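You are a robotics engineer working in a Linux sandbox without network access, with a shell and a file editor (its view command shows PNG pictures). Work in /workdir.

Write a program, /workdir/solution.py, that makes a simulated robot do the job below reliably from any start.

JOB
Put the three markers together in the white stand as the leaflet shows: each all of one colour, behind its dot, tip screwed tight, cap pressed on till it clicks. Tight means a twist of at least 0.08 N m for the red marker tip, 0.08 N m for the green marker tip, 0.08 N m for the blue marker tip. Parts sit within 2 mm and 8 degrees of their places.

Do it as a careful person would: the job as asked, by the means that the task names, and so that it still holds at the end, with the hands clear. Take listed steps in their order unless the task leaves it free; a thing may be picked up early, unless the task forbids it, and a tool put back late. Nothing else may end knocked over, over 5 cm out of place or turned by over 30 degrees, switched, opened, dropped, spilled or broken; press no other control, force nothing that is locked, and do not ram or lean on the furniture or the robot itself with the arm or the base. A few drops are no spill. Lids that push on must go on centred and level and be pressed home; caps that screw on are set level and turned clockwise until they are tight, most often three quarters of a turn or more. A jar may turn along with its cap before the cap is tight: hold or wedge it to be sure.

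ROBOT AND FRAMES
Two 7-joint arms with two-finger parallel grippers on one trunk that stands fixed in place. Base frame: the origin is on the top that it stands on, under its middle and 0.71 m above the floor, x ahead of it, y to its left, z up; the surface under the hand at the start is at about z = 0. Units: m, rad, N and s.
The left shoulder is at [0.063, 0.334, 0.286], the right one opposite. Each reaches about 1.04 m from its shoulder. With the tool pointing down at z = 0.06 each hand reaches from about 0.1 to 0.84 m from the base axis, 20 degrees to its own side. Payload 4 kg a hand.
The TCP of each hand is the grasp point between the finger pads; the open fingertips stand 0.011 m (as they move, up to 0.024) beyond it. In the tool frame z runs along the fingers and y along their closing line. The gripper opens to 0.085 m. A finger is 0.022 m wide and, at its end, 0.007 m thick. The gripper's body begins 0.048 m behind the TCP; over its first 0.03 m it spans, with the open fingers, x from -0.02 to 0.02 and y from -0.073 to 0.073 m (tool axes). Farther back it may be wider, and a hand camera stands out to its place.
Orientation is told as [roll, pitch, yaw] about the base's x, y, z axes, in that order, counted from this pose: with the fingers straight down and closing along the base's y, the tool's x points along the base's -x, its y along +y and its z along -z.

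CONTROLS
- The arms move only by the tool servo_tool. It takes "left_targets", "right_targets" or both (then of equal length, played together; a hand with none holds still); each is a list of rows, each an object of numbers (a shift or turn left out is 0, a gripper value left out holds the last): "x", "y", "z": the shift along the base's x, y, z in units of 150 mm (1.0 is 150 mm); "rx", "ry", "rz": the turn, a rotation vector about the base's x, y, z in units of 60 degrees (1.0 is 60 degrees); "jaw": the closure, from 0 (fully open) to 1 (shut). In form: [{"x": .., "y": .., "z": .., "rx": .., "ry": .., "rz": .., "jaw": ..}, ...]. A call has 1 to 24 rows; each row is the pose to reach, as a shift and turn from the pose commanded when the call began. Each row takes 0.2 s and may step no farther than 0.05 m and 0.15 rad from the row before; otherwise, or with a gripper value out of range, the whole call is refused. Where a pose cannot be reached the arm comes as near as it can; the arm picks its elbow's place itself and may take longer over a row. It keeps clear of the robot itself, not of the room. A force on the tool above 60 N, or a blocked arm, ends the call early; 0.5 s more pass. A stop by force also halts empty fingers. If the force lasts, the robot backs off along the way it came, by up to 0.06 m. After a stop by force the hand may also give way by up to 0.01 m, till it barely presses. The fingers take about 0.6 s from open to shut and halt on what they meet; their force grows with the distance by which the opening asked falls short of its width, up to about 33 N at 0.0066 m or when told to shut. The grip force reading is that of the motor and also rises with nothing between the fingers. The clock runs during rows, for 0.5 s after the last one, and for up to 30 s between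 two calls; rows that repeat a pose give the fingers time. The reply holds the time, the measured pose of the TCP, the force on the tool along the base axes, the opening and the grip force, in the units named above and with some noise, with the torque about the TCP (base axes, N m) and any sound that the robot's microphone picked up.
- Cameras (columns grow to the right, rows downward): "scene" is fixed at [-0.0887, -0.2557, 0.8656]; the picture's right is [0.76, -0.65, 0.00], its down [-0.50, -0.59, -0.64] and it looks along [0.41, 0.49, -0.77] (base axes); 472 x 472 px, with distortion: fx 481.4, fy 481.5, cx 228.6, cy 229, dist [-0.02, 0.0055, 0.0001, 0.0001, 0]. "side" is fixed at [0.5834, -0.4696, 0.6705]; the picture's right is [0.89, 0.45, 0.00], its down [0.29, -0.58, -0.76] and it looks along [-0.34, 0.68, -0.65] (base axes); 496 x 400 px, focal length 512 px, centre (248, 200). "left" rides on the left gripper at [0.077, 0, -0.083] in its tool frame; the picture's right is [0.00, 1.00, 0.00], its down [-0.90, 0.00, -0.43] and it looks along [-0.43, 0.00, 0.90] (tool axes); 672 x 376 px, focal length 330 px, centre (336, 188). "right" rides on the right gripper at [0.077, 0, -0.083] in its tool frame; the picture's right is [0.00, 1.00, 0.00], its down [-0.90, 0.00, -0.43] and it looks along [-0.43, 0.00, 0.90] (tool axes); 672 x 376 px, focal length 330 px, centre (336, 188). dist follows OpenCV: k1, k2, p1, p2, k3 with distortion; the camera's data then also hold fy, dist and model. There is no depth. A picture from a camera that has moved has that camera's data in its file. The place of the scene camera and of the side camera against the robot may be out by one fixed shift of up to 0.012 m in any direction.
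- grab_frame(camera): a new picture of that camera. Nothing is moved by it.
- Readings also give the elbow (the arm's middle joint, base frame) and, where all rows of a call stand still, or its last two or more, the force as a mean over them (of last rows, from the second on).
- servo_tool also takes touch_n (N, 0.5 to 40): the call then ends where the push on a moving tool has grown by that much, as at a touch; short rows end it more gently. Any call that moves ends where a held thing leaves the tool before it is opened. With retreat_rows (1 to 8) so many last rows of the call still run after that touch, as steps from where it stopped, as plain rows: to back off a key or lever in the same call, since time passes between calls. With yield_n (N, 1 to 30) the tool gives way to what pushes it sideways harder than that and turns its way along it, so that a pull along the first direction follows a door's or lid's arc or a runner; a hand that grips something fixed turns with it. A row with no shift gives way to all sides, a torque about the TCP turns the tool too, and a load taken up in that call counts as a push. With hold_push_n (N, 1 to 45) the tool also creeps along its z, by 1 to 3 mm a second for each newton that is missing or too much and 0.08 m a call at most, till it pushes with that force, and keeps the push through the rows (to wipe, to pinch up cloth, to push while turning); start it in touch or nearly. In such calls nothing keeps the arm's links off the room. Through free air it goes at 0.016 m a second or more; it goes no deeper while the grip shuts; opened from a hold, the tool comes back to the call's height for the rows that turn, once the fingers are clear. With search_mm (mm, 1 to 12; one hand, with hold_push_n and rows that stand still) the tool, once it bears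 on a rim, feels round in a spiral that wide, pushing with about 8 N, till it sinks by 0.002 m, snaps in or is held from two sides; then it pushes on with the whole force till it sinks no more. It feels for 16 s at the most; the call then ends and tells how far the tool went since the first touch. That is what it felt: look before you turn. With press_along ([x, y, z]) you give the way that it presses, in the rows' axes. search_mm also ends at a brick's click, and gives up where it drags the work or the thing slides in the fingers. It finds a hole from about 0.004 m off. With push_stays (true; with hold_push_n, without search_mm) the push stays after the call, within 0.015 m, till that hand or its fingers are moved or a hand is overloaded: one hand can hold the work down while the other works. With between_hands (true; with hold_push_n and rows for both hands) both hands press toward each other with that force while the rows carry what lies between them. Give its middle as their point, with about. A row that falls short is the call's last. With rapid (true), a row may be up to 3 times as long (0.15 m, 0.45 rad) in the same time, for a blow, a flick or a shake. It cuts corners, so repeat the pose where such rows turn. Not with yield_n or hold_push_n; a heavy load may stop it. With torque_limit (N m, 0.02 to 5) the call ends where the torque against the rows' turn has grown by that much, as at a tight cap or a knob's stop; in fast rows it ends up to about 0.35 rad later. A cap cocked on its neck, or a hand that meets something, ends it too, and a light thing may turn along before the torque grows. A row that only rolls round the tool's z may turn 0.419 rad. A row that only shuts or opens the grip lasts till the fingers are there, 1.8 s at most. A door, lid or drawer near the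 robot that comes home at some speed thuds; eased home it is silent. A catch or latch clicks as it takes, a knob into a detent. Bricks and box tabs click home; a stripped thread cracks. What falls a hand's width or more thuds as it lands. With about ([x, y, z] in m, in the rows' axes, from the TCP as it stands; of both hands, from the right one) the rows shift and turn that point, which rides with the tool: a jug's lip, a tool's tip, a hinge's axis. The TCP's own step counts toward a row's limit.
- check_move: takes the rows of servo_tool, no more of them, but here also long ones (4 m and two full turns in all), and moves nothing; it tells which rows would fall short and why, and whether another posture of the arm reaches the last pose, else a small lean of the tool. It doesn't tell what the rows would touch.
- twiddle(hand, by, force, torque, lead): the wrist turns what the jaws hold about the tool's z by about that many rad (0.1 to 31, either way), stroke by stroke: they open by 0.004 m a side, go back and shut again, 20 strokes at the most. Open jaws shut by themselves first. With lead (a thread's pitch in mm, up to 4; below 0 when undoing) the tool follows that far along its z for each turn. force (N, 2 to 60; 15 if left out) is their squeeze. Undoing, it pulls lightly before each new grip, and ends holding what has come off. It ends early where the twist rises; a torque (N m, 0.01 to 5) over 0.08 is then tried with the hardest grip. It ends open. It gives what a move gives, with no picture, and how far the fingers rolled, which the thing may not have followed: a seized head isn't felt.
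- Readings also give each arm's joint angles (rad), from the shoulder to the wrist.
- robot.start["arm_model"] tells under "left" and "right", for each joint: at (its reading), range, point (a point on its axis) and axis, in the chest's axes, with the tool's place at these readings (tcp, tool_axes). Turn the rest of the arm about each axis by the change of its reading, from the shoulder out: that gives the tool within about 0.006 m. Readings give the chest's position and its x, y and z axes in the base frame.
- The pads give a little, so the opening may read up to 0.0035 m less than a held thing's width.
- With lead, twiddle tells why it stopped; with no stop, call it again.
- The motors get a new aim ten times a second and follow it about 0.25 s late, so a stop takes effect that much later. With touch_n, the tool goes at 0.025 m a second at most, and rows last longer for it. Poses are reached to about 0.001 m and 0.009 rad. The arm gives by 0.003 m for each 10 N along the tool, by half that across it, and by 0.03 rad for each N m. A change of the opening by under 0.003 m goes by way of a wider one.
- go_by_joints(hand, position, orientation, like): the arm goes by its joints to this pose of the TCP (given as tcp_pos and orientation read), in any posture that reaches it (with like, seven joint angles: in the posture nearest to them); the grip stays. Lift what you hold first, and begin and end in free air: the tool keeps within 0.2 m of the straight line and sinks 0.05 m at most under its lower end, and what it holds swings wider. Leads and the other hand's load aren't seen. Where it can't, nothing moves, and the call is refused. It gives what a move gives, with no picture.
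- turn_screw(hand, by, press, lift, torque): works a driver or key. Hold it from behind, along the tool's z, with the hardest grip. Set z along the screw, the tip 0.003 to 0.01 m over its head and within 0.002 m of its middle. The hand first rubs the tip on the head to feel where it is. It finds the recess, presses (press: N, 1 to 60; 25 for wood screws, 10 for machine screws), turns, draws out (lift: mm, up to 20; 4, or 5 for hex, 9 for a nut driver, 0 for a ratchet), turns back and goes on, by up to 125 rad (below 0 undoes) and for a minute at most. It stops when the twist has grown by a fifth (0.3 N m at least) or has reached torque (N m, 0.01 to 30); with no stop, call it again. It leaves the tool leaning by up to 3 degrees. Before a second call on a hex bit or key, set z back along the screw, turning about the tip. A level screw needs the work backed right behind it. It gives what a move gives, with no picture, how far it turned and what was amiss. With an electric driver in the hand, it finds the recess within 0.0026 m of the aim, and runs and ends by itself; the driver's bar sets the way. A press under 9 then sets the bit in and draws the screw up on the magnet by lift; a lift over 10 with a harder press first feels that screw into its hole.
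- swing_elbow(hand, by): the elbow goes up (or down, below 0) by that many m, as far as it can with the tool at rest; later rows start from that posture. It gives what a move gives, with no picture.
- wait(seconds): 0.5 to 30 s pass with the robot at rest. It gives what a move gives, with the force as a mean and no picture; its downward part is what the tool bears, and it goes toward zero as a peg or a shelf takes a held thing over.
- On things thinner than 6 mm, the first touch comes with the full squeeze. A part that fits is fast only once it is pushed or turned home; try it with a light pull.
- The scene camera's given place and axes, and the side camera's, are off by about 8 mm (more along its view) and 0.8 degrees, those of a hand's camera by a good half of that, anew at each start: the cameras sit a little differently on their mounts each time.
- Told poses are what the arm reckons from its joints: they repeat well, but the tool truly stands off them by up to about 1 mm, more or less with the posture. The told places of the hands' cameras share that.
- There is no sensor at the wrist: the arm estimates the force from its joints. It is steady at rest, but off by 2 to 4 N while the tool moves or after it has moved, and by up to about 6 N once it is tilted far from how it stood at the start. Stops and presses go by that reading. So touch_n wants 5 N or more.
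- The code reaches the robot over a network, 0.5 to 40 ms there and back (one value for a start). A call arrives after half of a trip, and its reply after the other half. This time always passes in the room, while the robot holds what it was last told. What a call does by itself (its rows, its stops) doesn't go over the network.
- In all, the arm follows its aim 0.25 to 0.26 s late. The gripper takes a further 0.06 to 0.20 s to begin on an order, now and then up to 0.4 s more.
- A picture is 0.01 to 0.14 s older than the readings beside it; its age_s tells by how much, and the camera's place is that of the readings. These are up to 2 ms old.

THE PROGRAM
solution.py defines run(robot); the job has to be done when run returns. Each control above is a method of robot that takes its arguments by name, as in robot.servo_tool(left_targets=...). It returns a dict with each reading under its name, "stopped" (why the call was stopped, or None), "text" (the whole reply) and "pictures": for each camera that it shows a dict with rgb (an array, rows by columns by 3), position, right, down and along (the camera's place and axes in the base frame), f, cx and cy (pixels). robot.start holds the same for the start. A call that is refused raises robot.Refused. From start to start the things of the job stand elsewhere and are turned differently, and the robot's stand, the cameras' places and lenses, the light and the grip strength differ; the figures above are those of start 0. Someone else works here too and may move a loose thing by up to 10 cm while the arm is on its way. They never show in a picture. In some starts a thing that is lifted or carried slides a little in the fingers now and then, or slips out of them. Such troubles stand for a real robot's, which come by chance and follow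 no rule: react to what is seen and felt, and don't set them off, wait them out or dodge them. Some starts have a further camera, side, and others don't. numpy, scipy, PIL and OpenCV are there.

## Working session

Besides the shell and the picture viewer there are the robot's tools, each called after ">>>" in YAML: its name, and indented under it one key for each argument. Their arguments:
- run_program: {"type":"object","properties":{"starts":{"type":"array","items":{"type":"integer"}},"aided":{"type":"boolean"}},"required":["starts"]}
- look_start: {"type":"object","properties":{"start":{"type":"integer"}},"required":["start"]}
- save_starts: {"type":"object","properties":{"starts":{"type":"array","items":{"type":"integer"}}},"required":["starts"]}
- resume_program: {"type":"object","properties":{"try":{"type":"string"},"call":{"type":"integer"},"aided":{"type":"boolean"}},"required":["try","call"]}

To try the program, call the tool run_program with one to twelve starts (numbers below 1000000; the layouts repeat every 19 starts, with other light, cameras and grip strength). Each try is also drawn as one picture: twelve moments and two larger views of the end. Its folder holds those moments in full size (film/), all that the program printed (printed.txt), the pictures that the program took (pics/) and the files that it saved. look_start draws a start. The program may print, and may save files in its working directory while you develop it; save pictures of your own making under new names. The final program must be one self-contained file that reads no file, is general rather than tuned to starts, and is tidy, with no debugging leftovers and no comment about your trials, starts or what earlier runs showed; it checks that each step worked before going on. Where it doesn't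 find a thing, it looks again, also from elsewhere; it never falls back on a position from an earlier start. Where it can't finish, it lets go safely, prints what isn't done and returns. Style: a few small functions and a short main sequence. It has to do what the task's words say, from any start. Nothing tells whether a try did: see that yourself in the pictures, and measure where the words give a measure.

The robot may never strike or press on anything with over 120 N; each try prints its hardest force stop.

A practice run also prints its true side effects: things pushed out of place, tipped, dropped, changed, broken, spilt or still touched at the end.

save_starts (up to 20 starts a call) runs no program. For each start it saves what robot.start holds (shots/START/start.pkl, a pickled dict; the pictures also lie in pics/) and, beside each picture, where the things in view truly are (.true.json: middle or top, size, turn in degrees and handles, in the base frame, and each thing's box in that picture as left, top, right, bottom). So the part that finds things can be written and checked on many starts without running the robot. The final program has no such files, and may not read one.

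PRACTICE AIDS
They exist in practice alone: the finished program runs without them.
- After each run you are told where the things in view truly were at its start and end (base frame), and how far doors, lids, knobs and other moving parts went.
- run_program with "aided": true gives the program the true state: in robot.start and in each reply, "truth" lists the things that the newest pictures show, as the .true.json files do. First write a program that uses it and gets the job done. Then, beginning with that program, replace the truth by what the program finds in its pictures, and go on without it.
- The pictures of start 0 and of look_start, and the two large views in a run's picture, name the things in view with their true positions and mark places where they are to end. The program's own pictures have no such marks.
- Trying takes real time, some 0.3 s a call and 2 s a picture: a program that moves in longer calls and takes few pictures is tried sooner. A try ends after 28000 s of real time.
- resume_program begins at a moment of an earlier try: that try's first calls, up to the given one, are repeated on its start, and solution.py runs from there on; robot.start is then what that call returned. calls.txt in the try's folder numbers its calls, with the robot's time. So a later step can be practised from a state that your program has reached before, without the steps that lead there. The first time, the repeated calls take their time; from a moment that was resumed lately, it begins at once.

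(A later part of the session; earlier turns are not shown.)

```bash
cd /workdir; cat src/w_main.py src/o_look.py src/m_hand.py
```

```text
# ---------------------------------------------------------------- the job

MOST_ATTEMPTS = 70


def withdraw(scene):
    """Lets go and takes both hands out of the way."""
    for hand in scene.hands:
        if not hand.parked:
            let_go(hand)
            hand.park()


def went_through(scene, action, *arguments):
    """Runs an action, and prints what went wrong if anything did."""
    try:
        action(scene, *arguments)
        return True
    except (Trouble, scene.hands[0].robot.Refused) as trouble:
        print(trouble)
        return False


def attempt(scene, action, *arguments):
    """Does one thing and tells whether it went through; if not, makes the hands safe."""
    if went_through(scene, action, *arguments):
        return True
    if not any(went_through(scene, remedy) for remedy in (recover, recover, withdraw, withdraw)):
        raise Trouble("the hands could not get clear")
    return False


def due_parts(scene):
    """The parts that the leaflet's earliest open step still needs."""
    due = [part for part in scene.parts if scene.is_due(part)]
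    return [part for part in due if part.kind == due[0].kind]


def assemble(scene):
    """Finds what is lost and stands up what lies, then takes the leaflet's steps in their order."""
    if not any(attempt(scene, survey) for _ in range(3)):
        raise Trouble("the table could not be surveyed")
    for _ in range(MOST_ATTEMPTS):
        loose = [part for part in scene.parts if not part.done and part.tries < MOST_TRIES]
        due = due_parts(scene)
        if not due:
            return
        if lost := [part for part in loose if part.lost]:
            attempt(scene, find_again, lost[0])
        elif fallen := [part for part in loose if not is_upright(part.pose)]:
            attempt(scene, move_part, fallen, False)
        elif attempt(scene, move_part, due, True) and all(part.done for part in due):
            attempt(scene, inspect, due[0].kind)


def run(robot):
    scene = Scene(robot)
    went_through(scene, assemble)
    went_through(scene, withdraw)
    missing = [str(part) for part in scene.parts if not part.done]
    print("Not done: " + ", ".join(missing) if missing else "All three markers are put together.")


# ---------------------------------------------------------------- looking around

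# Each station: x, y toward the hand's own side, z, and the forward pitch of the fingers.
STATIONS = ((0.38, 0.25, 0.33, 0), (0.2, 0.25, 0.33, 0), (0.2, 0.06, 0.33, 0), (0.38, 0.06, 0.33, 0),
            (0.42, 0.12, 0.38, 40))
# Each look at the stand for calibration: the wrist's roll, z and pitch.
CALIBRATION_LOOKS = ((50, 0.17, 0), (120, 0.17, -20), (190, 0.17, 0), (260, 0.15, 0))
SURVEYED_TO = 0.52


def station_views(scene, hand, stations, sidesteps=(0.0,), roll=42):
    """Looks down at the table from each of the stations."""
    scene.call(hand)
    hand.rise(CLEAR_HEIGHT)
    views = []
    for (x, y, z, pitch), sidestep in itertools.product(stations, sidesteps):
        hand.move(hand.rolled_at((x, y * hand.outward, z), roll, pitch) @ frame((0, sidestep, 0)), FULL_OPENING)
        views.append(hand.look())
    return views


def sighted_stand(views):
    """The stand's pose from the last of the views that shows its dots, or None."""
    return next((stand_pose_from(view, dots) for view in views[::-1] if (dots := find_dots(view)) is not None), None)


def calibrate_hand(scene, hand, views):
    """Finds the stand, and from it the errors of this arm and its camera. Returns the views that it took."""
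    for attempt in range(4):
        if attempt:
            views = station_views(scene, hand, STATIONS[:4], roll=42 + 70 * attempt)
        if (pose := sighted_stand(views)) is None:
            continue
        close = []
        hand.move(hand.rolled_at((*pose[:2, 3], 0.3), CALIBRATION_LOOKS[0][0]))
        for roll, height, pitch in CALIBRATION_LOOKS:
            hand.move(hand.rolled_at((*pose[:2, 3], height + 0.02 * attempt), roll + 10 * attempt, pitch))
            close.append(hand.look())
        if found := calibrate(views + close) or calibrate(close):
            hand.mount_error, pose = found
            if scene.stand.pose is None or length(pose[:2, 3] - scene.stand.pose[:2, 3]) > 0.007:
                scene.stand.pose = shifted(pose, UP * (STAND_TOP - pose[2, 3]))
            hand.offset = scene.stand.pose[:3, 3] - pose[:3, 3]
            return close
    raise Trouble("the stand was not found")


def recognise(scene, views):
    """Searches the views for the lost parts, the clearest first."""
    for thorough, kind in itertools.product((False, True), ("barrel", "cartridge", "cap", "tip")):
        for part in scene.parts:
            if part.lost and part.kind == kind:
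                search(views, part, scene.things(), scene.stand, thorough)


def survey(scene):
    """Calibrates both cameras, finds the stand and the parts, and maps the table."""
    pairs, close = [], []
    for hand in scene.hands:
        views = station_views(scene, hand, STATIONS, sidesteps=(-0.022, 0.022))
        close += calibrate_hand(scene, hand, views)
        pairs += zip(views[::2], views[1::2])
    views = [view for pair in pairs for view in pair] + close
    for view in views:
        view.mount()
    recognise(scene, [view for view, _ in pairs if length(tool_lean(view.tool)) < 0.1] + close)
    if any(part.lost for part in scene.parts):
        search_everywhere(scene)
    scene.clutter = clutter_map(views, scene.things())
    scene.heights = height_map([DepthPicture(*pair) for pair in pairs], scene.things())
    scene.heights[np.abs(MAP_POINTS[..., 1]) > SURVEYED_TO] = UNSEEN_HEIGHT
    for middle, radius in [(np.zeros(3), 0.085)] + [(hand.shoulder, 0.052) for hand in scene.hands]:
        scene.heights[length(MAP_POINTS[..., :2] - middle[:2]) < radius] = 0.3


def views_around(scene, point, rolls=(60, 180, 300)):
    """Looks at a point from several sides."""
    spot = np.clip(point[:2], (0.2, -0.4), (0.46, 0.4))
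    hand, views = scene.nearest_hand(spot), []
    for roll in rolls if hand.outward * hand.roll(hand.pose) % (2 * np.pi) < np.pi else rolls[::-1]:
        travel(scene, hand, hand.rolled_at((*spot, 0.27), roll), None if hand.load else FULL_OPENING)
        views.append(hand.look())
    return views


def follow_stand(scene, views):
    """Fits the stand with all that is in it, and tells whether the views bear that out."""
    pose = sighted_stand(views)
    moved = pose is not None and length(dot_places(pose) - dot_places(scene.stand.pose)).max() > 0.004
    scene.move_stand(pose if moved else scene.stand.pose)
    shown = [thing for thing in scene.assembly() if thing in scene.things()]
    fit(views, shown, (3, 3, 0, 0, 0, 2), scene.things(*shown))
    scene.move_stand(scene.stand.pose)
    return max(np.prod(likeness(views, thing, scene.things(thing))) for thing in shown) > CONVINCING


def notice_changes(scene, views):
    """Marks as lost each loose part that the views should show and do not."""
    for part in scene.things(*scene.assembly(), *(hand.load for hand in scene.hands)):
        score, shown = likeness(views, part, scene.things(part))
        if shown == 1 and score < 0.15:
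            trial = part.at(part.pose, part.sunk_to)
            part.lost = settle(views, trial, scene.things(part)) < CONVINCING
            part.pose = part.pose if part.lost else trial.pose


def seen_at_seat(scene, views, part):
    """Tells whether the views show a part at or just above its seat, and if so notes its pose."""
    trial, others = part.at(part.pose if part.done else scene.seat(part), SUNK_TO[part.kind]), scene.things(part)
    if part.kind == "cartridge":
        top = placed(trial.pose, ring(88, 4))
        seen = np.mean([looked_up(view.masks[WHITE] * view.open_air, view.pixels(top)) for view in views]) > 0.6 * FULL
    else:
        if part.kind == "barrel":
            turn_label(views, trial, others)
        fit(views, [trial], (1, 1, 3, 0.3, 0.3, 0), others)
        seen = np.prod(likeness(views, trial, others)) > CONVINCING
    if seen:
        part.pose, part.sunk_to = trial.pose, trial.sunk_to
    part.lost = not seen
    return seen


def search_everywhere(scene):
    """Looks over the whole table for the lost parts, with both hands and from new angles."""
    roll = np.random.uniform(40, 100)
    views = [view for hand in scene.hands for view in station_views(scene, hand, STATIONS[:4], roll=roll)]
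    notice_changes(scene, views)
    recognise(scene, views)


def find_again(scene, part):
    """Looks for a lost part where it was last seen, then at the stand, then all over the table."""
    part.tries += 1
    for thing in (part, scene.stand):
        if part.lost and thing.pose is not None:
            views = views_around(scene, thing.middle)
            if follow_stand(scene, views) and scene.is_due(part):
                seen_at_seat(scene, views, part)
            notice_changes(scene, views)
            recognise(scene, views)
    if part.lost:
        search_everywhere(scene)
    if part.lost:
        part.tries += MOST_TRIES // 3
        raise Trouble(f"the {part} was not found")


# ---------------------------------------------------------------- moving a hand

FULL_OPENING = 0.085
CLEAR_HEIGHT = 0.33
UPPER_ARM, FOREARM, WRIST_TO_TCP = 0.421, 0.314, 0.31
LONGEST_SPAN = 0.715
UNWORKABLE = 1000


class Hand:
    """One arm: its last readings, its load and its camera's calibration."""

    def __init__(self, robot, side):
        self.robot, self.side = robot, side
        self.outward = 1 if side == "left" else -1
        self.shoulder = np.array(robot.start["arm_model"][side]["point"][1]) + robot.start["chest position"]
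        self.mount_error, self.offset = np.eye(4), np.zeros(3)
        self.parked, self.load, self.load_in_tool = False, None, None
        self.note(robot.start)

    def note(self, reply):
        position, angles, self.width, self.joints = (
            np.array(reply[f"{self.side}_{name}"]) for name in ("tcp_pos", "orientation", "grip_width", "joint angles"))
        self.pose = frame(position + self.offset, Rotation.from_euler("xyz", angles).as_rotvec()) @ FINGERS_DOWN
        if self.load:
            self.load.pose = self.pose @ self.load_in_tool
        return reply

    def use(self, control, **options):
        """Runs one of the robot's own skills with this hand."""
        return self.note(getattr(self.robot, control)(hand=self.side, **options))

    def look(self):
        self.note(self.robot.wait(seconds=0.5))
        return View(self, self.robot.grab_frame(camera=self.side)["pictures"][self.side])

    def to_wrist(self, tool):
        return tool[..., :3, 3] - WRIST_TO_TCP * tool[..., :3, 2] - self.shoulder

    def bearing(self, tool):
        wrist = self.to_wrist(tool)
        return np.arctan2(wrist[..., 1], wrist[..., 0])

    def roll(self, tool):
        """The wrist's roll for a pose, from 0 to a full turn; it cannot pass through 0."""
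        return (tool_yaw(tool) - self.bearing(tool)) % (2 * np.pi)

    def rolled_at(self, position, roll, pitch=0):
        """A pose with the wrist rolled so many degrees outward, and the fingers pitched forward."""
        yaw = self.bearing(tool_pose(position)) + self.outward * roll * DEG
        return tool_pose(position, yaw) @ frame(turn=(0, -pitch * DEG, 0))

    def strain(self, tools):
        """A cost for each pose that grows toward the limits of the arm."""
        wrist = self.to_wrist(tools)
        span, far_span = length(wrist), length(wrist + UP * 0.14)
        along = unit(wrist)
        slant = np.arccos(np.clip((FOREARM ** 2 + span ** 2 - UPPER_ARM ** 2) / (2 * FOREARM * span), -1, 1))[..., None]
        forearm = along * np.cos(slant) - unit(UP - along * along[..., 2:]) * np.sin(slant)
        bend = np.arccos(np.clip((forearm * tools[..., :3, 2]).sum(-1), -1, 1))
        lean = np.arccos(np.clip(-tools[..., 2, 2], -1, 1))
        loads = np.array([ramp(far_span, 0.55, LONGEST_SPAN), ramp(span, 0.4, 0.28), ramp(bend, 85 * DEG, 112 * DEG),
                          ramp(lean, 35 * DEG, 65 * DEG),
                          ramp(np.abs(self.roll(tools) - np.pi) + 0.6 * lean, 120 * DEG, 160 * DEG)])
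        return (3 * loads ** 2).sum(0) + UNWORKABLE * (loads >= 1).any(0)

    def within_reach(self, tool):
        wrist = self.to_wrist(tool)
        return shifted(tool, unit(wrist) * min(LONGEST_SPAN - length(wrist), 0))

    def leg(self, start, end, turn, step, turn_step):
        """Steps that are no longer than asked from one pose to another, by a given turn about the upright."""
        shift, lean, new_lean = end[:3, 3] - start[:3, 3], tool_lean(start), tool_lean(end)
        for count in itertools.count(int(max(length(shift) / step, abs(turn) / turn_step)) + 1):
            steps = [self.within_reach(tool_pose(start[:3, 3] + share * shift, tool_yaw(start) + share * turn,
                                                 lean + share * (new_lean - lean)))
                     for share in np.linspace(0, 1, count + 1)]
            if all(is_near(a, b, step, turn_step / DEG) for a, b in zip(steps, steps[1:])):
                return steps[1:]

    def path(self, poses, step=0.045, turn_step=0.14):
        """Short steps through the poses. Large turns go the way round that the wrist allows."""
        steps, last = [], self.pose
        felt = np.pi - self.outward * self.joints[6]
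        roll = felt + wrapped(self.roll(last) - felt)
        for pose in poses:
            swing, turn = wrapped(self.bearing(pose) - self.bearing(last)), wrapped(tool_yaw(pose) - tool_yaw(last))
            if abs(turn) > 0.2 or abs(swing) > 0.2:
                turn = self.roll(pose) - roll + swing
            steps += self.leg(last, pose, turn, step, turn_step)
            last, roll = pose, roll + turn - swing
        return steps

    def rows(self, steps, start, opening=None):
        """The steps as rows for servo_tool."""
        rows, last = [], np.zeros(3)
        for pose in steps:
            turn = turn_of(pose @ inverse(start))
            turn = min((turn, turn - 2 * np.pi * unit(turn)), key=lambda same: length(same - last))
            values = np.r_[(pose[:3, 3] - start[:3, 3]) / 0.15, turn / (60 * DEG)]
            rows.append(dict(zip(("x", "y", "z", "rx", "ry", "rz"), values.round(6).tolist())))
            if opening is not None:
                rows[-1]["jaw"] = float(np.clip(1 - opening / FULL_OPENING, 0, 1))
            last = turn
        return {f"{self.side}_targets": rows}

    def can_follow(self, *poses):
        """Whether the robot says that the arm reaches each pose in turn."""
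        try:
            rows = self.rows(self.path(poses, step=0.4, turn_step=0.9), self.pose)
            return "fall short" not in self.robot.check_move(**rows)["text"]
        except self.robot.Refused:
            return False

    def move(self, pose, opening=None, step=0.045, **options):
        """Goes to a pose. Only a touch that was asked for may end the move early."""
        steps, start = np.array(self.path([pose], step)), self.pose
        for some in np.array_split(steps, len(steps) // 25 + 1):
            reply = self.note(self.robot.servo_tool(**self.rows(some, start, opening), **options))
            if reply["stopped"] and "touch_n" in options:
                break
            if reply["stopped"] or not is_near(self.pose, some[-1], 0.02, 15):
                raise Trouble(f"the {self.side} hand did not get there: {reply['stopped'] or 'out of reach'}")
            start = some[-1]
        return reply

    def grip(self, opening):
        self.move(self.pose, opening)

    def go_exactly(self, pose):
        """Goes to a nearby pose and takes out what the arm is left off it."""
        for _ in range(4):
            self.move(pose)
            if is_near(self.pose, pose, 1.7 * MM, 0.7) and length(self.pose[:2, 3] - pose[:2, 3]) < 0.7 * MM:
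                return
        if not is_near(self.pose, pose, 5 * MM, 3):
            raise Trouble(f"the {self.side} hand stays off its aim")

    def lower(self, height, force=8):
        """Goes straight down to a height, or till it touches with that force."""
        return self.move(shifted(self.pose, UP * (height - self.pose[2, 3])), step=0.004, touch_n=force)

    def rise(self, height):
        if self.pose[2, 3] < height - 3 * MM:
            self.move(raised(self.pose, height))

    def is_wound_up(self):
        return abs(self.joints[0]) > 2.3 or abs(self.joints[2]) > 1.5

    def park(self):
        """Goes out to its own side, and into an easy posture."""
        if self.parked:
            return
        self.rise(CLEAR_HEIGHT)
        spot = self.shoulder * (1, 1, 0) + (0.27, 0.2 * self.outward, CLEAR_HEIGHT + 0.02)
        bearing, wrist = self.bearing(tool_pose(spot)), np.clip(self.joints[6], -2, 2)
        yaw = wrapped(bearing + np.pi - self.outward * wrist)
        try:
            self.use("go_by_joints", position=spot.tolist(), orientation=[0, 0, yaw],
                     like=[-self.outward * bearing, 0.1, 0, 1.7, 0, 1.4, wrist])
        except self.robot.Refused:
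            self.move(tool_pose(spot, yaw))
        self.parked = True
```

```bash
cd /workdir; ls runs/022_start327; grep -n -E "twiddle|search_mm" runs/022_start327/calls.txt | cut -c1-260; echo;  grep -n -E "twiddle|search_mm" runs/022_start333/calls.txt | cut -c1-260
```

```text
calls.txt
film
film.png
pics
printed.txt
solution.py
261:261 409.0 s twiddle
262:262 420.3 s twiddle
287:287 522.8 s twiddle
288:288 534.4 s twiddle
314:314 632.9 s twiddle
315:315 644.4 s twiddle

260:260 414.6 s twiddle
261:261 426.1 s twiddle
286:286 528.0 s twiddle
287:287 539.6 s twiddle
313:313 650.0 s twiddle
314:314 661.7 s twiddle
```

```bash
cd /workdir; sed -n 235,400p runs/022_start327/calls.txt | awk '{printf "%s %s %s | ", $1,$2,$4} END{print ""}' ; echo; ls runs/022_start327/pics | grep png | tr '\n' ' '; echo; echo;  sed -n 235,400p runs/022_start333/calls.txt | awk '{printf "%s %s %s | ", $1,$2,$4} END{print ""}' ; ls runs/022_start333/pics | grep png | tr '\n' ' '; cat runs/022_start327/pics/$(ls runs/022_start327/pics | grep json | tail -1)
```

```text
235 304.0 servo_tool | 236 305.0 wait | 237 305.0 grab_frame | 238 305.4 check_move | 239 308.5 servo_tool | 240 311.4 servo_tool | 241 312.8 servo_tool | 242 313.8 wait | 243 313.8 grab_frame | 244 316.3 servo_tool | 245 317.4 wait | 246 317.4 grab_frame | 247 318.1 servo_tool | 248 320.9 servo_tool | 249 322.0 servo_tool | 250 323.1 servo_tool | 251 324.4 servo_tool | 252 325.9 servo_tool | 253 326.9 wait | 254 326.9 grab_frame | 255 327.9 servo_tool | 256 328.6 servo_tool | 257 329.4 servo_tool | 258 331.5 servo_tool | 259 332.4 servo_tool | 260 337.3 servo_tool | 261 409.0 twiddle | 262 420.3 twiddle | 263 421.2 servo_tool | 264 422.7 servo_tool | 265 425.3 go_by_joints | 266 425.3 check_move | 267 429.5 servo_tool |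 268 431.2 servo_tool | 269 432.2 wait | 270 432.2 grab_frame | 271 434.8 servo_tool | 272 435.8 wait | 273 435.8 grab_frame | 274 436.6 servo_tool | 275 439.3 servo_tool | 276 440.2 servo_tool | 277 441.1 servo_tool | 278 442.6 servo_tool | 279 443.9 servo_tool | 280 445.0 wait | 281 445.0 grab_frame | 282 446.0 servo_tool | 283 447.9 servo_tool | 284 449.4 servo_tool | 285 450.2 servo_tool | 286 450.9 servo_tool | 287 522.8 twiddle | 288 534.4 twiddle | 289 535.4 servo_tool | 290 535.5 check_move | 291 536.2 servo_tool | 292 538.5 servo_tool | 293 539.4 servo_tool | 294 540.4 wait | 295 540.5 grab_frame | 296 543.0 servo_tool | 297 544.0 wait | 298 544.0 grab_frame | 299 544.8 servo_tool | 300 545.5 servo_tool | 301 548.2 servo_tool | 302 549.4 servo_tool | 303 550.5 servo_tool | 304 552.0 servo_tool | 305 553.7 servo_tool | 306 554.7 wait | 307 554.7 grab_frame | 308 555.7 servo_tool | 309 556.4 servo_tool | 310 558.5 servo_tool | 311 559.9 servo_tool | 312 561.2 servo_tool | 313 561.9 servo_tool | 314 632.9 twiddle | 315 644.4 twiddle | 316 645.4 servo_tool | 317 646.3 servo_tool | 318 647.4 servo_tool | 319 648.4 wait | 320 648.4 grab_frame | 321 653.6 servo_tool | 322 654.6 wait | 323 654.6 grab_frame | 324 654.9 check_move | 325 657.0 servo_tool | 326 657.9 servo_tool | 327 658.9 wait | 328 658.9 grab_frame | 329 661.5 servo_tool | 330 662.5 wait | 331 662.5 grab_frame | 332 663.3 servo_tool | 333 664.0 servo_tool | 334 666.7 servo_tool | 335 667.8 servo_tool | 336 668.9 servo_tool | 337 670.0 servo_tool | 338 671.3 servo_tool | 339 672.4 wait | 340 672.4 grab_frame | 341 673.6 servo_tool | 342 675.2 servo_tool | 343 676.0 servo_tool | 344 676.9 servo_tool | 345 677.6 servo_tool | 346 678.6 wait | 347 678.6 grab_frame | 348 679.7 servo_tool | 349 681.4 servo_tool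 | 350 682.1 servo_tool | 351 683.0 servo_tool | 352 683.7 servo_tool | 353 684.7 wait | 354 684.8 grab_frame | 355 685.8 servo_tool | 356 686.5 servo_tool | 357 687.3 servo_tool | 358 688.0 servo_tool | 359 689.7 servo_tool | 360 690.4 servo_tool | 361 691.3 servo_tool | 362 692.1 servo_tool | 363 693.1 wait | 364 693.1 grab_frame | 365 694.2 servo_tool | 366 695.8 servo_tool | 367 696.5 servo_tool | 368 697.6 wait | 369 698.3 servo_tool | 370 698.4 check_move | 371 699.1 servo_tool | 372 702.0 servo_tool | 373 703.2 servo_tool | 374 704.2 wait | 375 704.2 grab_frame | 376 705.3 servo_tool | 377 706.4 wait | 378 707.2 servo_tool | 379 710.0 servo_tool | 380 711.0 servo_tool | 381 712.1 servo_tool | 382 713.2 servo_tool | 383 715.8 go_by_joints | 384 720.1 servo_tool | 385 721.0 servo_tool | 386 722.0 wait | 387 722.0 grab_frame | 388 725.6 servo_tool | 389 726.6 wait | 390 726.6 grab_frame | 391 730.1 servo_tool | 392 731.2 wait | 393 731.2 grab_frame | 394 736.4 servo_tool | 395 737.4 wait | 396 737.5 grab_frame | 397 741.2 servo_tool | 398 742.2 wait | 399 742.2 grab_frame | 400 746.5 servo_tool | 

000_left.png 000_right.png 000_scene.png 000_side.png 007_left.png 010_left.png 014_left.png 017_left.png 021_left.png 024_left.png 028_left.png 031_left.png 035_left.png 038_left.png 043_left.png 046_left.png 050_left.png 053_left.png 060_right.png 063_right.png 067_right.png 070_right.png 073_right.png 077_right.png 080_right.png 084_right.png 087_right.png 090_right.png 095_right.png 099_right.png 102_right.png 106_right.png 112_right.png 116_right.png 128_right.png 138_right.png 141_right.png 152_right.png 165_left.png 168_left.png 178_left.png 187_left.png 191_left.png 197_left.png 201_left.png 209_left.png 219_left.png 222_left.png 231_left.png 243_left.png 247_left.png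 258_left.png 267_left.png 270_left.png 277_left.png 280_left.png 288_left.png 307_right.png 310_right.png 318_right.png 333_right.png 336_right.png 346_right.png 360_right.png 363_right.png 368_right.png 371_right.png 381_right.png 388_right.png 395_right.png 405_right.png 417_right.png 429_right.png 432_right.png 435_right.png 438_right.png 442_right.png 445_right.png 450_left.png 453_left.png 456_left.png 459_left.png 463_right.png 466_right.png 470_right.png 473_right.png 479_right.png 482_right.png 485_right.png 488_right.png 491_right.png 494_right.png 500_left.png 503_left.png 506_left.png 509_left.png 513_right.png 516_right.png 519_right.png 522_right.png 528_right.png 532_right.png 535_right.png 538_right.png 541_right.png 544_right.png 549_left.png 552_left.png 555_left.png 558_left.png 563_right.png 566_right.png 569_right.png 572_right.png 579_right.png 582_right.png 590_right.png 600_right.png 603_right.png 612_right.png 621_right.png 624_right.png 

235 315.2 servo_tool | 236 316.5 servo_tool | 237 317.6 wait | 238 317.6 grab_frame | 239 320.2 servo_tool | 240 321.2 wait | 241 321.2 grab_frame | 242 322.0 servo_tool | 243 322.8 servo_tool | 244 323.5 servo_tool | 245 324.2 servo_tool | 246 327.0 servo_tool | 247 328.1 servo_tool | 248 329.2 servo_tool | 249 330.6 servo_tool | 250 332.1 servo_tool | 251 333.1 wait | 252 333.2 grab_frame | 253 334.2 servo_tool | 254 334.9 servo_tool | 255 335.7 servo_tool | 256 337.6 servo_tool | 257 339.0 servo_tool | 258 339.9 servo_tool | 259 340.7 servo_tool | 260 414.6 twiddle | 261 426.1 twiddle | 262 427.2 servo_tool | 263 427.4 check_move | 264 428.1 servo_tool | 265 433.1 servo_tool | 266 434.0 servo_tool | 267 435.1 wait | 268 435.1 grab_frame | 269 437.6 servo_tool | 270 438.7 wait | 271 438.7 grab_frame | 272 439.5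 servo_tool | 273 440.2 servo_tool | 274 441.0 servo_tool | 275 443.7 servo_tool | 276 444.8 servo_tool | 277 445.8 servo_tool | 278 447.1 servo_tool | 279 448.4 servo_tool | 280 449.5 wait | 281 449.5 grab_frame | 282 450.6 servo_tool | 283 452.7 servo_tool | 284 453.8 servo_tool | 285 455.0 servo_tool | 286 528.0 twiddle | 287 539.6 twiddle | 288 540.6 servo_tool | 289 542.0 servo_tool | 290 547.5 go_by_joints | 291 547.6 check_move | 292 553.1 servo_tool | 293 554.8 servo_tool | 294 555.9 wait | 295 555.9 grab_frame | 296 558.6 servo_tool | 297 559.7 wait | 298 559.7 grab_frame | 299 561.2 servo_tool | 300 564.0 servo_tool | 301 565.1 servo_tool | 302 566.2 servo_tool | 303 567.6 servo_tool | 304 569.1 servo_tool | 305 570.1 wait | 306 570.2 grab_frame | 307 571.4 servo_tool | 308 572.1 servo_tool | 309 574.0 servo_tool | 310 575.4 servo_tool | 311 578.9 servo_tool | 312 579.7 servo_tool | 313 650.0 twiddle | 314 661.7 twiddle | 315 662.6 servo_tool | 316 663.6 servo_tool | 317 664.7 servo_tool | 318 665.8 wait | 319 665.8 grab_frame | 320 671.0 servo_tool | 321 672.0 wait | 322 672.0 grab_frame | 323 672.3 check_move | 324 675.7 servo_tool | 325 678.8 servo_tool | 326 679.8 servo_tool | 327 680.8 wait | 328 680.8 grab_frame | 329 683.4 servo_tool | 330 684.5 wait | 331 684.5 grab_frame | 332 685.3 servo_tool | 333 688.0 servo_tool | 334 688.9 servo_tool | 335 690.1 servo_tool | 336 691.0 servo_tool | 337 693.3 servo_tool | 338 694.3 wait | 339 694.3 grab_frame | 340 695.4 servo_tool | 341 697.1 servo_tool | 342 697.9 servo_tool | 343 698.8 servo_tool | 344 699.5 servo_tool | 345 700.6 wait | 346 700.6 grab_frame | 347 701.6 servo_tool | 348 702.4 servo_tool | 349 704.1 servo_tool | 350 704.9 servo_tool | 351 705.8 servo_tool | 352 706.5 servo_tool | 353 707.6 wait |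 354 707.6 grab_frame | 355 708.7 servo_tool | 356 710.4 servo_tool | 357 711.2 servo_tool | 358 712.1 servo_tool | 359 712.9 servo_tool | 360 713.9 wait | 361 713.9 grab_frame | 362 715.0 servo_tool | 363 716.7 servo_tool | 364 717.4 servo_tool | 365 718.5 wait | 366 719.2 servo_tool | 367 719.4 check_move | 368 720.1 servo_tool | 369 722.2 servo_tool | 370 723.4 servo_tool | 371 724.4 wait | 372 724.5 grab_frame | 373 725.5 servo_tool | 374 726.5 wait | 375 727.2 servo_tool | 376 727.4 check_move | 377 728.1 servo_tool | 378 729.5 servo_tool | 379 730.4 servo_tool | 380 731.5 wait | 381 731.5 grab_frame | 382 732.5 servo_tool | 383 733.9 servo_tool | 384 735.0 servo_tool | 385 736.3 servo_tool | 386 737.5 servo_tool | 387 740.0 go_by_joints | 388 743.6 servo_tool | 389 744.5 servo_tool | 390 745.6 wait | 391 745.6 grab_frame | 392 749.2 servo_tool | 393 750.2 wait | 394 750.2 grab_frame | 395 753.8 servo_tool | 396 754.8 wait | 397 754.9 grab_frame | 398 759.8 servo_tool | 399 760.8 wait | 400 760.9 grab_frame | 
000_left.png 000_right.png 000_scene.png 000_side.png 006_left.png 009_left.png 013_left.png 016_left.png 020_left.png 023_left.png 027_left.png 030_left.png 033_left.png 037_left.png 042_left.png 045_left.png 049_left.png 052_left.png 061_right.png 064_right.png 068_right.png 071_right.png 075_right.png 078_right.png 082_right.png 085_right.png 089_right.png 092_right.png 097_right.png 100_right.png 104_right.png 107_right.png 115_right.png 118_right.png 128_right.png 139_right.png 142_right.png 152_right.png 164_right.png 167_right.png 178_right.png 188_right.png 192_right.png 198_right.png 202_right.png 210_right.png 220_right.png 223_right.png 232_right.png 242_right.png 245_right.png 253_right.png 262_right.png 266_right.png 271_right.png 274_right.png 286_right.png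 303_right.png 307_right.png 317_right.png 333_left.png 336_left.png 344_left.png 358_left.png 361_left.png 367_left.png 371_left.png 379_left.png 386_left.png 394_left.png 401_left.png 413_left.png 422_left.png 432_left.png 435_left.png 438_left.png 442_left.png 445_left.png 448_left.png 452_left.png 455_left.png 458_left.png 461_left.png 466_right.png 470_right.png 473_right.png 476_right.png 483_left.png 486_left.png 489_left.png 492_left.png 495_left.png 499_left.png 503_left.png 506_left.png 509_left.png 512_left.png 516_right.png 519_right.png 522_right.png 525_right.png 533_left.png 536_left.png 539_left.png 542_left.png 545_left.png 548_left.png 552_left.png 555_left.png 558_left.png 561_left.png 566_right.png 569_right.png 572_right.png 575_right.png 582_right.png 585_right.png 593_right.png 605_left.png 608_left.png 616_left.png 624_left.png 627_left.png {"position": [0.3699, 0.0733, 0.3538], "right": [-0.4794, -0.8776, -0.0007], "down": [-0.7912, 0.4319, 0.433], "along": [-0.3796, 0.2082, -0.9014], "f": 330.1, "cx": 336.0, "cy": 188.0, "age_s": 0.019}
```

View /workdir/runs/022_start327/film.png

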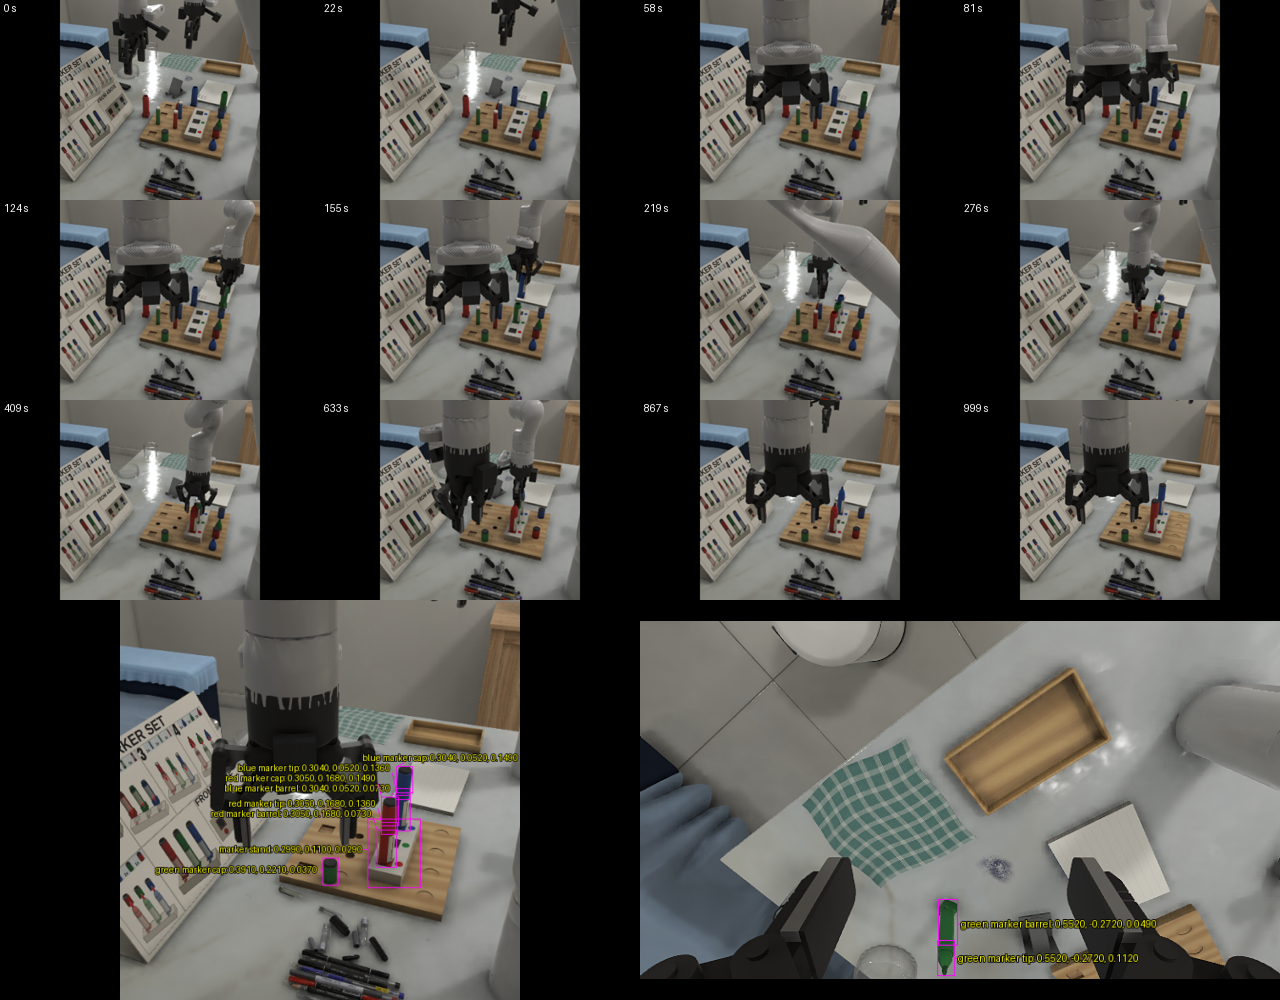

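```bash
cd /workdir; python3 -c "
from PIL import Image
L=[('327','360_right'),('327','363_right'),('333','358_left'),('333','361_left'),('327','368_right'),('333','367_left')]
ims=[Image.open(f'runs/022_start{s}/pics/{n}.png') for s,n in L]
o=Image.new('RGB',(672*2,376*3))
for k,i in enumerate(ims):o.paste(i,(672*(k%2),376*(k//2)))
o.save('tmp/chk.png')"; cat src/d_fit.py src/n_scene.py; ls tmp; cat py build.sh src/dev.py
```

```text
# ---------------------------------------------------------------- fitting shapes to pictures

BLUR = 0.5


def outlines(view, thing):
    """For each piece that may show: distance, paint, and its outline as points and as pixels."""
    found = []
    for paint, points, facing in SHAPES[thing.kind]:
        points = placed(thing.pose, points)
        to_eye = view.eye - points.mean(0)
        if facing is not None and np.dot(thing.pose[:3, :3] @ facing, to_eye) <= 0:
            continue
        if np.dot(to_eye, view.pose[:3, 2]) > -0.04 or points[:, 2].max() < thing.sunk_to + MM:
            continue
        points[:, 2] = np.maximum(points[:, 2], thing.sunk_to)
        pixels = view.pixels(points)
        hull = cv2.convexHull(pixels.astype(np.float32), returnPoints=False)[:, 0]
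        distance = length(to_eye) - 0.02 * (facing is not None) + (thing.kind == "stand") * (1 + (facing is None))
        found.append((distance, PAINTS.index(thing.colour if paint == OWN else paint), points[hull], pixels[hull],
                      thing.sunk_to))
    return found


def drawn(view, pieces):
    """A picture of which piece shows where, counted from 1."""
    picture = np.zeros(view.open_air.shape, np.uint8)
    for number in np.argsort([-piece[0] for piece in pieces]):
        cv2.fillConvexPoly(picture, np.rint(pieces[number][3] * 16).astype(np.int32), int(number) + 1, shift=4)
    return picture


def visible_edges(view, own, others):
    """Points on the outlines where the paint changes: 3D points, pixels, outward normals, paints."""
    picture = drawn(view, own + others)
    paint_of = np.array([-1] + [piece[1] for piece in own + others])
    found = [np.zeros((0, 8))]
    for number, (_, paint, points, pixels, sunk_to) in enumerate(own):
        sides = np.roll(pixels, -1, 0) - pixels
        along = np.r_[0, np.cumsum(length(sides))]
        at = np.interp(np.arange(1, along[-1], max(2.5, along[-1] / 120)), along, np.arange(len(along)))
        side, share = at.astype(int), at[:, None] % 1
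        points = points[side] * (1 - share) + np.roll(points, -1, 0)[side] * share
        pixels, normals = view.pixels(points), unit(sides[side] @ [[0, -1], [1, 0]])
        across = pixels + np.array([-1.5, 1.6, 3])[:, None, None] * normals
        showing = looked_up(picture, across)
        good = (showing[0] == number + 1) & (paint_of[showing[1:]] != paint).all(0)
        good &= looked_up(view.open_air, across).all(0) & (points[:, 2] > sunk_to + MM)
        found.append(np.c_[points, pixels, normals, np.full(len(at), paint)][good])
    return np.vstack(found)


def edge_offsets(view, edges, reach):
    """How far outward each edge truly lies, in pixels, and how clearly it shows."""
    steps = np.arange(-reach - 3, reach + 4)
    lines = edges[:, None, 3:5] + steps[:, None] * edges[:, None, 5:7]
    colours = sampled(view.rgb, lines) * view.gains
    mask = sum((edges[:, 7:] == paint) / FULL * sampled(view.masks[PAINTS[paint]], lines)
               for paint in set(map(int, edges[:, 7])))
    inner, outer = slice(1, -5), slice(5, -1)
    change = np.sqrt(colours[:, 4:-2]) - np.sqrt(colours[:, 2:-4])
    clarity = np.clip(1.5 * (mask[:, inner] - mask[:, outer]), 0, 1) * np.tanh(length(change) / 0.15)
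    best = np.argmax(clarity * length(change) * np.exp(-0.5 * (steps[3:-3] / reach) ** 2), axis=1)
    rows = np.arange(len(edges))
    near = colours[rows[:, None], best[:, None] + np.arange(7)]
    slopes = np.einsum("nkc,nc->nk", np.diff(near, axis=1), near[:, 5] - near[:, 1])
    slopes = np.maximum(slopes - 0.3 * slopes.max(1, keepdims=True), 1e-9)
    return best - reach + slopes @ np.arange(-2.5, 3) / slopes.sum(1), clarity[rows, best]


def fit(views, things, doubt, others=(), reaches=(8, 5, 3, 2, 2), axes=np.eye(3), pivot=None):
    """Moves the things as one till their outlines lie on the pictures' edges.

    doubt: how far they may be off, along and about the axes through the pivot, in mm and degrees.
    A seventh unknown is the blur that makes all outlines look too wide or too narrow.
    """
    doubt = np.r_[np.array(doubt) * np.repeat([MM, DEG], 3), BLUR]
    backdrops = [[piece for other in others for piece in outlines(view, other)] for view in views]
    total = np.zeros(7)
    for reach in reaches:
        middle, equations = things[0].middle if pivot is None else pivot, [np.zeros((0, 9))]
        for view, backdrop in zip(views, backdrops):
            edges = visible_edges(view, [piece for thing in things for piece in outlines(view, thing)], backdrop)
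            if len(edges):
                points, normals = edges[:, :3], edges[:, 5:7]
                seen = placed(view.from_base, points)
                pull = np.c_[normals, -(normals * seen[:, :2]).sum(1) / seen[:, 2]] * view.focal / seen[:, 2:]
                pull = pull @ view.pose[:3, :3].T
                equations.append(np.c_[pull @ axes, np.cross(points - middle, pull) @ axes, np.ones(len(edges)),
                                       np.transpose(edge_offsets(view, edges, reach))])
        equations, step = np.vstack(equations), np.zeros(7)
        slopes, offsets, clarity = equations[:, :7] * doubt, equations[:, 7], equations[:, 8]
        for scale in (reach, reach / 2, reach / 3, reach / 3):
            weighted = slopes.T * clarity / (1 + ((offsets - slopes @ step) / scale) ** 2) ** 2
            step = np.linalg.solve(weighted @ slopes + np.eye(7), weighted @ offsets - total)
        total[:6], step = total[:6] + step[:6], step * doubt
        motion = frame(middle + axes @ step[:3], axes @ step[3:6]) @ frame(-middle)
        for thing in things:
            thing.pose = motion @ thing.pose


def likeness(views, thing, others=()):
    """How well the pictures bear a thing out (0 to 1), and whether enough of it shows to tell (0 to 1)."""
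    edge_hits, area_hits = [[]], [[]]
    for view in views:
        own, backdrop = outlines(view, thing), [piece for other in others for piece in outlines(view, other)]
        edges = visible_edges(view, own, backdrop)
        edges = edges[edges[:, 7] < len(COLOURS)]
        if len(edges):
            offsets, clarity = edge_offsets(view, edges, 3)
            edge_hits.append(ramp(clarity, 0.05, 0.3) * ramp(np.abs(offsets), 2.0, 1.0))
            picture = drawn(view, own + backdrop) * view.open_air
            area_hits += [view.masks[PAINTS[piece[1]]][picture == number] / FULL for number, piece in enumerate(own, 1)]
    edge_hits, area_hits = np.concatenate(edge_hits), np.concatenate(area_hits)
    score = edge_hits.mean() * area_hits.mean() if len(edge_hits) else 0.0
    return score, min(1, len(edge_hits) / min(60, 12 * len(views)))


# ---------------------------------------------------------------- what is known of the table

MOST_TRIES = 20
UNSEEN_HEIGHT = 0.115  # what is reckoned with where a thing may stand that no picture has shown
MARGINS = ((0.0, 40), (0.002, 8), (0.005, 3), (0.010, 1), (0.018, 0.4))


class Scene:
    """The hands, the stand, the parts, and maps of what else is on the table."""

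    def __init__(self, robot):
        self.hands = [Hand(robot, side) for side in ("left", "right")]
        self.stand = Thing("stand")
        self.parts = [Thing(kind, colour, lost=True) for kind in STEPS for colour in COLOURS]
        self.heights, self.clutter = np.zeros((2, *MAP_SHAPE), np.float32)

    def things(self, *left_out):
        """The things whose places are known, without the cartridges that a tip hides."""
        hidden = [marker[1] for colour in COLOURS if len(marker := self.marker(colour)) > 2]
        return [thing for thing in [self.stand] + self.parts if not thing.lost and thing not in (*left_out, *hidden)]

    def marker(self, colour):
        """The parts of a colour that are in place, from the barrel on."""
        return [part for part in self.parts if part.colour == colour and part.done]

    def assembly(self):
        return [self.stand] + [part for part in self.parts if part.done]

    def is_due(self, part):
        return len(self.marker(part.colour)) == STEPS.index(part.kind) and part.tries < MOST_TRIES

    def seat(self, part):
        """Where a part is to end: in its socket, or on the axis of its barrel."""
        seat = self.stand.pose @ frame((0, SOCKET_SIDE[part.colour], SEAT_HEIGHT[part.kind] - STAND_TOP))
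        if part.kind != "barrel":
            barrel = self.marker(part.colour)[0]
            seat[:2, 3] = placed(barrel.pose, UP * barrel.size)[:2]
        return seat

    def move_stand(self, pose):
        """Notes the stand's pose, with each finished part squarely on its seat."""
        turns = {part: turn_of(inverse(self.stand.pose) @ part.pose)[2] for part in self.parts if part.done}
        self.stand.pose = pose
        for part, turn in turns.items():
            part.pose = self.seat(part) @ frame(turn=UP * round(turn / (np.pi / 2)) * np.pi / 2)

    def obstacles(self, margin, *left_out):
        """The heights that a hand has to stay above, to keep that far from things."""
        heights = cv2.dilate(np.maximum(self.heights, footprints(self.things(*left_out))), disc(margin))
        return heights + margin * (heights > 0)

    def crowding(self, tools, skin, *left_out):
        """A cost for each pose of a hand that grows as it comes near to things."""
        limits = [(self.obstacles(margin, *left_out), weight) for margin, weight in MARGINS]
        clutter, costs = cv2.dilate(np.nan_to_num(self.clutter), disc(CELL)), [[]]
        for some in np.array_split(tools, len(tools) // 300 + 1):
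            points = placed(some, skin)
            cells, z = cells_of(points), points[..., 2]
            low = clutter[cells] * ramp(z, BOARD_TOP + 0.002, 0.005)
            cost = UNWORKABLE * (z.min(1) < 0.002) + 15 * low.max(1) + 0.3 * low.sum(1)
            for heights, weight in limits:
                count = (z < heights[cells]).sum(1)
                cost += weight * ((count > 0) + 0.01 * count)
            costs.append(cost)
        return np.concatenate(costs)

    def call(self, hand):
        """Parks the other hand, so that this one can work."""
        for other in self.hands:
            if other is not hand or (hand.is_wound_up() and not hand.load):
                other.park()
        hand.parked = False

    def nearest_hand(self, point):
        """The hand that reaches above a point with the most ease."""
        return min(self.hands, key=lambda hand: hand.strain(hand.rolled_at((*point[:2], 0.15), 180)) + hand.parked)


def crossing_height(scene, hand, end, opening):
    """The height at which the hand and its load pass over everything, and past its own shoulder."""
    skin = hand_skin(opening)
    if hand.load:
        skin = np.vstack([skin, hand.load.at(hand.load_in_tool).points])
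    steps = np.array([hand.pose] + hand.path([end], step=0.02, turn_step=0.2))
    points, wrist = placed(steps, skin), hand.to_wrist(steps)
    floor = np.maximum(scene.obstacles(0.02, hand.load)[cells_of(points)], UNSEEN_HEIGHT)
    over_things = (floor - points[..., 2]).max(1)
    past_shoulder = np.sqrt(np.maximum(0.3 ** 2 - length(wrist[:, :2]) ** 2, 0)) - np.abs(wrist[:, 2])
    return min((steps[:, 2, 3] + np.maximum(over_things, past_shoulder * (length(wrist) < 0.3))).max(), 0.38)


def travel(scene, hand, pose, opening=None):
    """Takes a hand up, across and down to a pose."""
    scene.call(hand)
    height = crossing_height(scene, hand, pose, max(hand.width, opening or 0))
    hand.rise(height)
    hand.move(raised(pose, height), opening)
    if pose[2, 3] < height - 3 * MM:
        hand.move(pose)
a.png
a.txt
after.txt
after2.txt
b.png
b.txt
b1.py
b2.py
before.txt
before2.txt
c1.py
chk.png
col.py
crop.py
dims.py
e1.py
e10.py
e11.py
e2.py
e3.py
e4.py
e5.py
e6.py
e7.py
e8.py
e9.py
ed.py
g1.py
m.png
m2.py
map12.pkl
map15.pkl
map17.pkl
map5.pkl
mount0.pkl
mv.py
o1
o_barrel.txt
o_cap.txt
o_cartridge.txt
o_tip.txt
p1.py
p2.py
p3.py
r1.py
r2.py
r3.py
r4.py
r5.py
r6.py
run5.sh
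s1.py
s2.py
s3.py
scene0.pkl
scene1.pkl
scene10.pkl
scene11.pkl
scene12.pkl
scene13.pkl
scene14.pkl
scene15.pkl
scene16.pkl
scene17.pkl
scene18.pkl
scene2.pkl
scene3.pkl
scene4.pkl
scene5.pkl
scene6.pkl
scene7.pkl
scene8.pkl
scene9.pkl
st.py
st2.py
t1.py
t2.py
t3.py
t4.py
t5.py
t6.py
t7.py
t8.py
t9.py
v1.py
v10.py
v2.py
v7.py
v8.py
v9.py
#!/bin/bash
PYTHONPATH=/workdir:$PYTHONPATH exec python3 "$@"
# usage: sh build.sh [final|fault]
if [ "$1" = final ]; then cat src/[a-w]_*.py > solution.py; elif [ "$1" = fault ]; then cat src/[a-w]_*.py src/dev.py src/fault.py > solution.py; else cat src/[a-w]_*.py src/dev.py > solution.py; fi
python3 -c "import ast;ast.parse(open('solution.py').read())"; python3 -m pyflakes solution.py 2>/dev/null | head; wc -l solution.py

# DEV
import pickle, time
_meta=[]; _truth={}
_NAMES={'barrel':'marker barrel','cartridge':'ink cartridge','tip':'marker tip','cap':'marker cap'}
np.set_printoptions(precision=4,suppress=True,linewidth=200)
def dlog(*a):
    with open('log.txt','a') as f: print(*a,file=f)
def _cmp(th):
    if th.pose is None: return f'{th}: none'
    t=_truth.get('marker stand' if th.kind=='stand' else f'{th.colour} {_NAMES[th.kind]}')
    mid=placed(th.pose,(-0.0065,0,-0.013)) if th.kind=='stand' else th.middle
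    s=f'{th}: at {np.round(mid*1000,1)} tilt {tilt_of(th.pose)/DEG:.1f} yaw {np.arctan2(th.pose[1,0],th.pose[0,0])/DEG:.0f}'+(' LOST' if th.lost else '')
    if t: s+=f" | err {np.round((mid-t['centre'])*1000,1)} true tilt {t['tilt']} yaw {wrapped((t['yaw']+90)*DEG)/DEG:.0f}"+('' if t in _truth.get('_now',[]) else ' (old)')
    return s
_note=Hand.note
def _note2(self,reply):
    self.time=reply['time_s']; return _note(self,reply)
Hand.note=_note2
_due=due_parts
def due_parts(scene):
    return _due(scene) if max(h.time for h in scene.hands)<1700 else []
def dev_wrap(robot):
    for name in ('servo_tool','twiddle','swing_elbow','go_by_joints','check_move'):
        def make(name,f):
            def g(**kw):
                h=kw.get('hand') or ('left' if 'left_targets' in kw else 'right')
                try: r=f(**kw)
                except Exception as e:
                    dlog('      . REFUSED',name,h,e); raise
                extra=[l[:230].replace('the force on the tool changed by as much as was asked; the commanded pose now lies on the row\'s line, as far along as the tool got','TOUCH') for l in r['text'].split('\n') if not l.startswith(('left_','right_','chest','time_s','right joints','left joints'))]
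                opts={k:v for k,v in kw.items() if not k.endswith('targets') and k!='hand'}
                if name=='check_move': dlog('      . check',h,extra)
                else: dlog('      .',name.replace('servo_tool','mv'),h[0],r['time_s'],r[h+'_tcp_pos'],[round(a/DEG) for a in r[h+'_orientation']],'F',r[h+'_wrist_force'],'w',r[h+'_grip_width'],'j',*[round(j,1) for j in r[h+'_joint angles']],'ez',round(r[h+'_elbow'][2],2),opts or '',extra or '')
                return r
            return g
        setattr(robot,name,make(name,getattr(robot,name)))
    grab=robot.grab_frame
    def grab_frame(**kw):
        r=grab(**kw); _truth.update({t['name']:t for t in r.get('truth',[])}); _truth['_now']=r.get('truth',[]); return r
    robot.grab_frame=grab_frame
    init=View.__init__
    def view_init(self,hand,picture):
        init(self,hand,picture); self.number=len(_meta)
        _meta.append(dict({k:v for k,v in picture.items() if k!='rgb'},side=hand.side,pose=hand.pose,width=hand.width,mount=hand.mount_error,offset=hand.offset,time=hand.time,truth=_truth.get('_now',[]),
            things=[(t.kind,t.colour,t.pose,t.sunk_to,t.lost,t.done) for t in ([_S[0].stand]+_S[0].parts if _S else [])]))
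        pickle.dump(_meta,open('meta.pkl','wb')); dlog('      . view',self.number)
    View.__init__=view_init
_S=[]
def _hook(name,after,before=None):
    f=globals()[name]
    def g(*a,**k):
        if before: before(*a,**k)
        t=time.process_time()
        try: r=f(*a,**k)
        except Trouble as e:
            dlog('  !!',name,e); raise
        s=after(r,*a,**k)
        if s is not None: dlog(f'  {name} ({time.process_time()-t:.1f}s)',s)
        return r
    globals()[name]=g
def _lk(scene,views,th):
    s,n=likeness(views,th,scene.things(th)); return f' lk {s:.2f}/{n:.1f}'
def _plan(p,scene,*a,**k):
    pick=p.part.pose@p.grip; put=p.goal_pose(scene)@p.grip
    return f"{p.part} try {p.part.tries} cost {p.cost:.1f} {p.hand.side} final={p.final} pick{pick[:3,3]} roll {p.hand.roll(pick)/DEG:.0f} lean {length(tool_lean(pick))/DEG:.0f} gz {p.grip[2,3]:.3f} put{put[:3,3]} roll {p.hand.roll(put)/DEG:.0f} lean {length(tool_lean(put))/DEG:.0f} goaltilt {tilt_of(p.goal)/DEG:.0f}"
def _survey(r,sc):
    pickle.dump((sc.heights,sc.clutter),open('maps.pkl','wb')); return '\n    '+'\n    '.join(map(_cmp,[sc.stand]+sc.parts))
_last={}
_hook('settle',lambda r,*a,**k:_last.update(settle=r))
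_hook('survey',_survey,lambda sc:_S.append(sc))
_hook('best_plan',_plan)
_hook('approach',lambda r,sc,p:None if r else 'False')
_hook('pose_below',lambda r,sc,h,p:f"{_cmp(p.at(r))} lk {_last['settle']:.2f}")
_hook('see_load',lambda r,sc,h,v:f'{r} '+_cmp(h.load)+_lk(sc,v,h.load)+f' in tool {np.round(h.load_in_tool[:3,3]*1000,1)} axis {np.round(h.load_in_tool[:3,2],3)}')
_hook('see_seat',lambda r,sc,p,v:f'{r} '+' ; '.join(_cmp(t)+_lk(sc,v,t) for t in [sc.stand]+sc.marker(p.colour)[:1]))
_hook('seen_at_seat',lambda r,sc,v,p:f'{r} {_cmp(p)}'+_lk(sc,v,p)+f' off {np.round((p.pose[:3,3]-sc.seat(p)[:3,3])*1000,1) if p.pose is not None else 0}')
_hook('find_again',lambda r,sc,p:_cmp(p))
_hook('notice_changes',lambda r,sc,v:str([str(p) for p in sc.parts if p.lost]))
_hook('put',lambda r,sc,p:f'{p.part} released')
_hook('pick_up',lambda r,p:None)
_hook('tighten',lambda r,*a:'ok')
_hook('press_home',lambda r,*a:'ok')
_hook('recover',lambda r,*a:'ok')
_hook('inspect',lambda r,sc,k:'done: '+str(sum(p.done for p in sc.parts)))
_run=run
def run(robot):
    dev_wrap(robot); _run(robot); print('time',max(h.time for h in _S[0].hands),'views',len(_meta),'tries',[p.tries for p in _S[0].parts])
_hook('slide_plan',lambda r,sc,p:r and f'{r[0].side} at {r[1][:3,3]} yaw {tool_yaw(r[1])/DEG:.0f} shift {r[2]}')
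```

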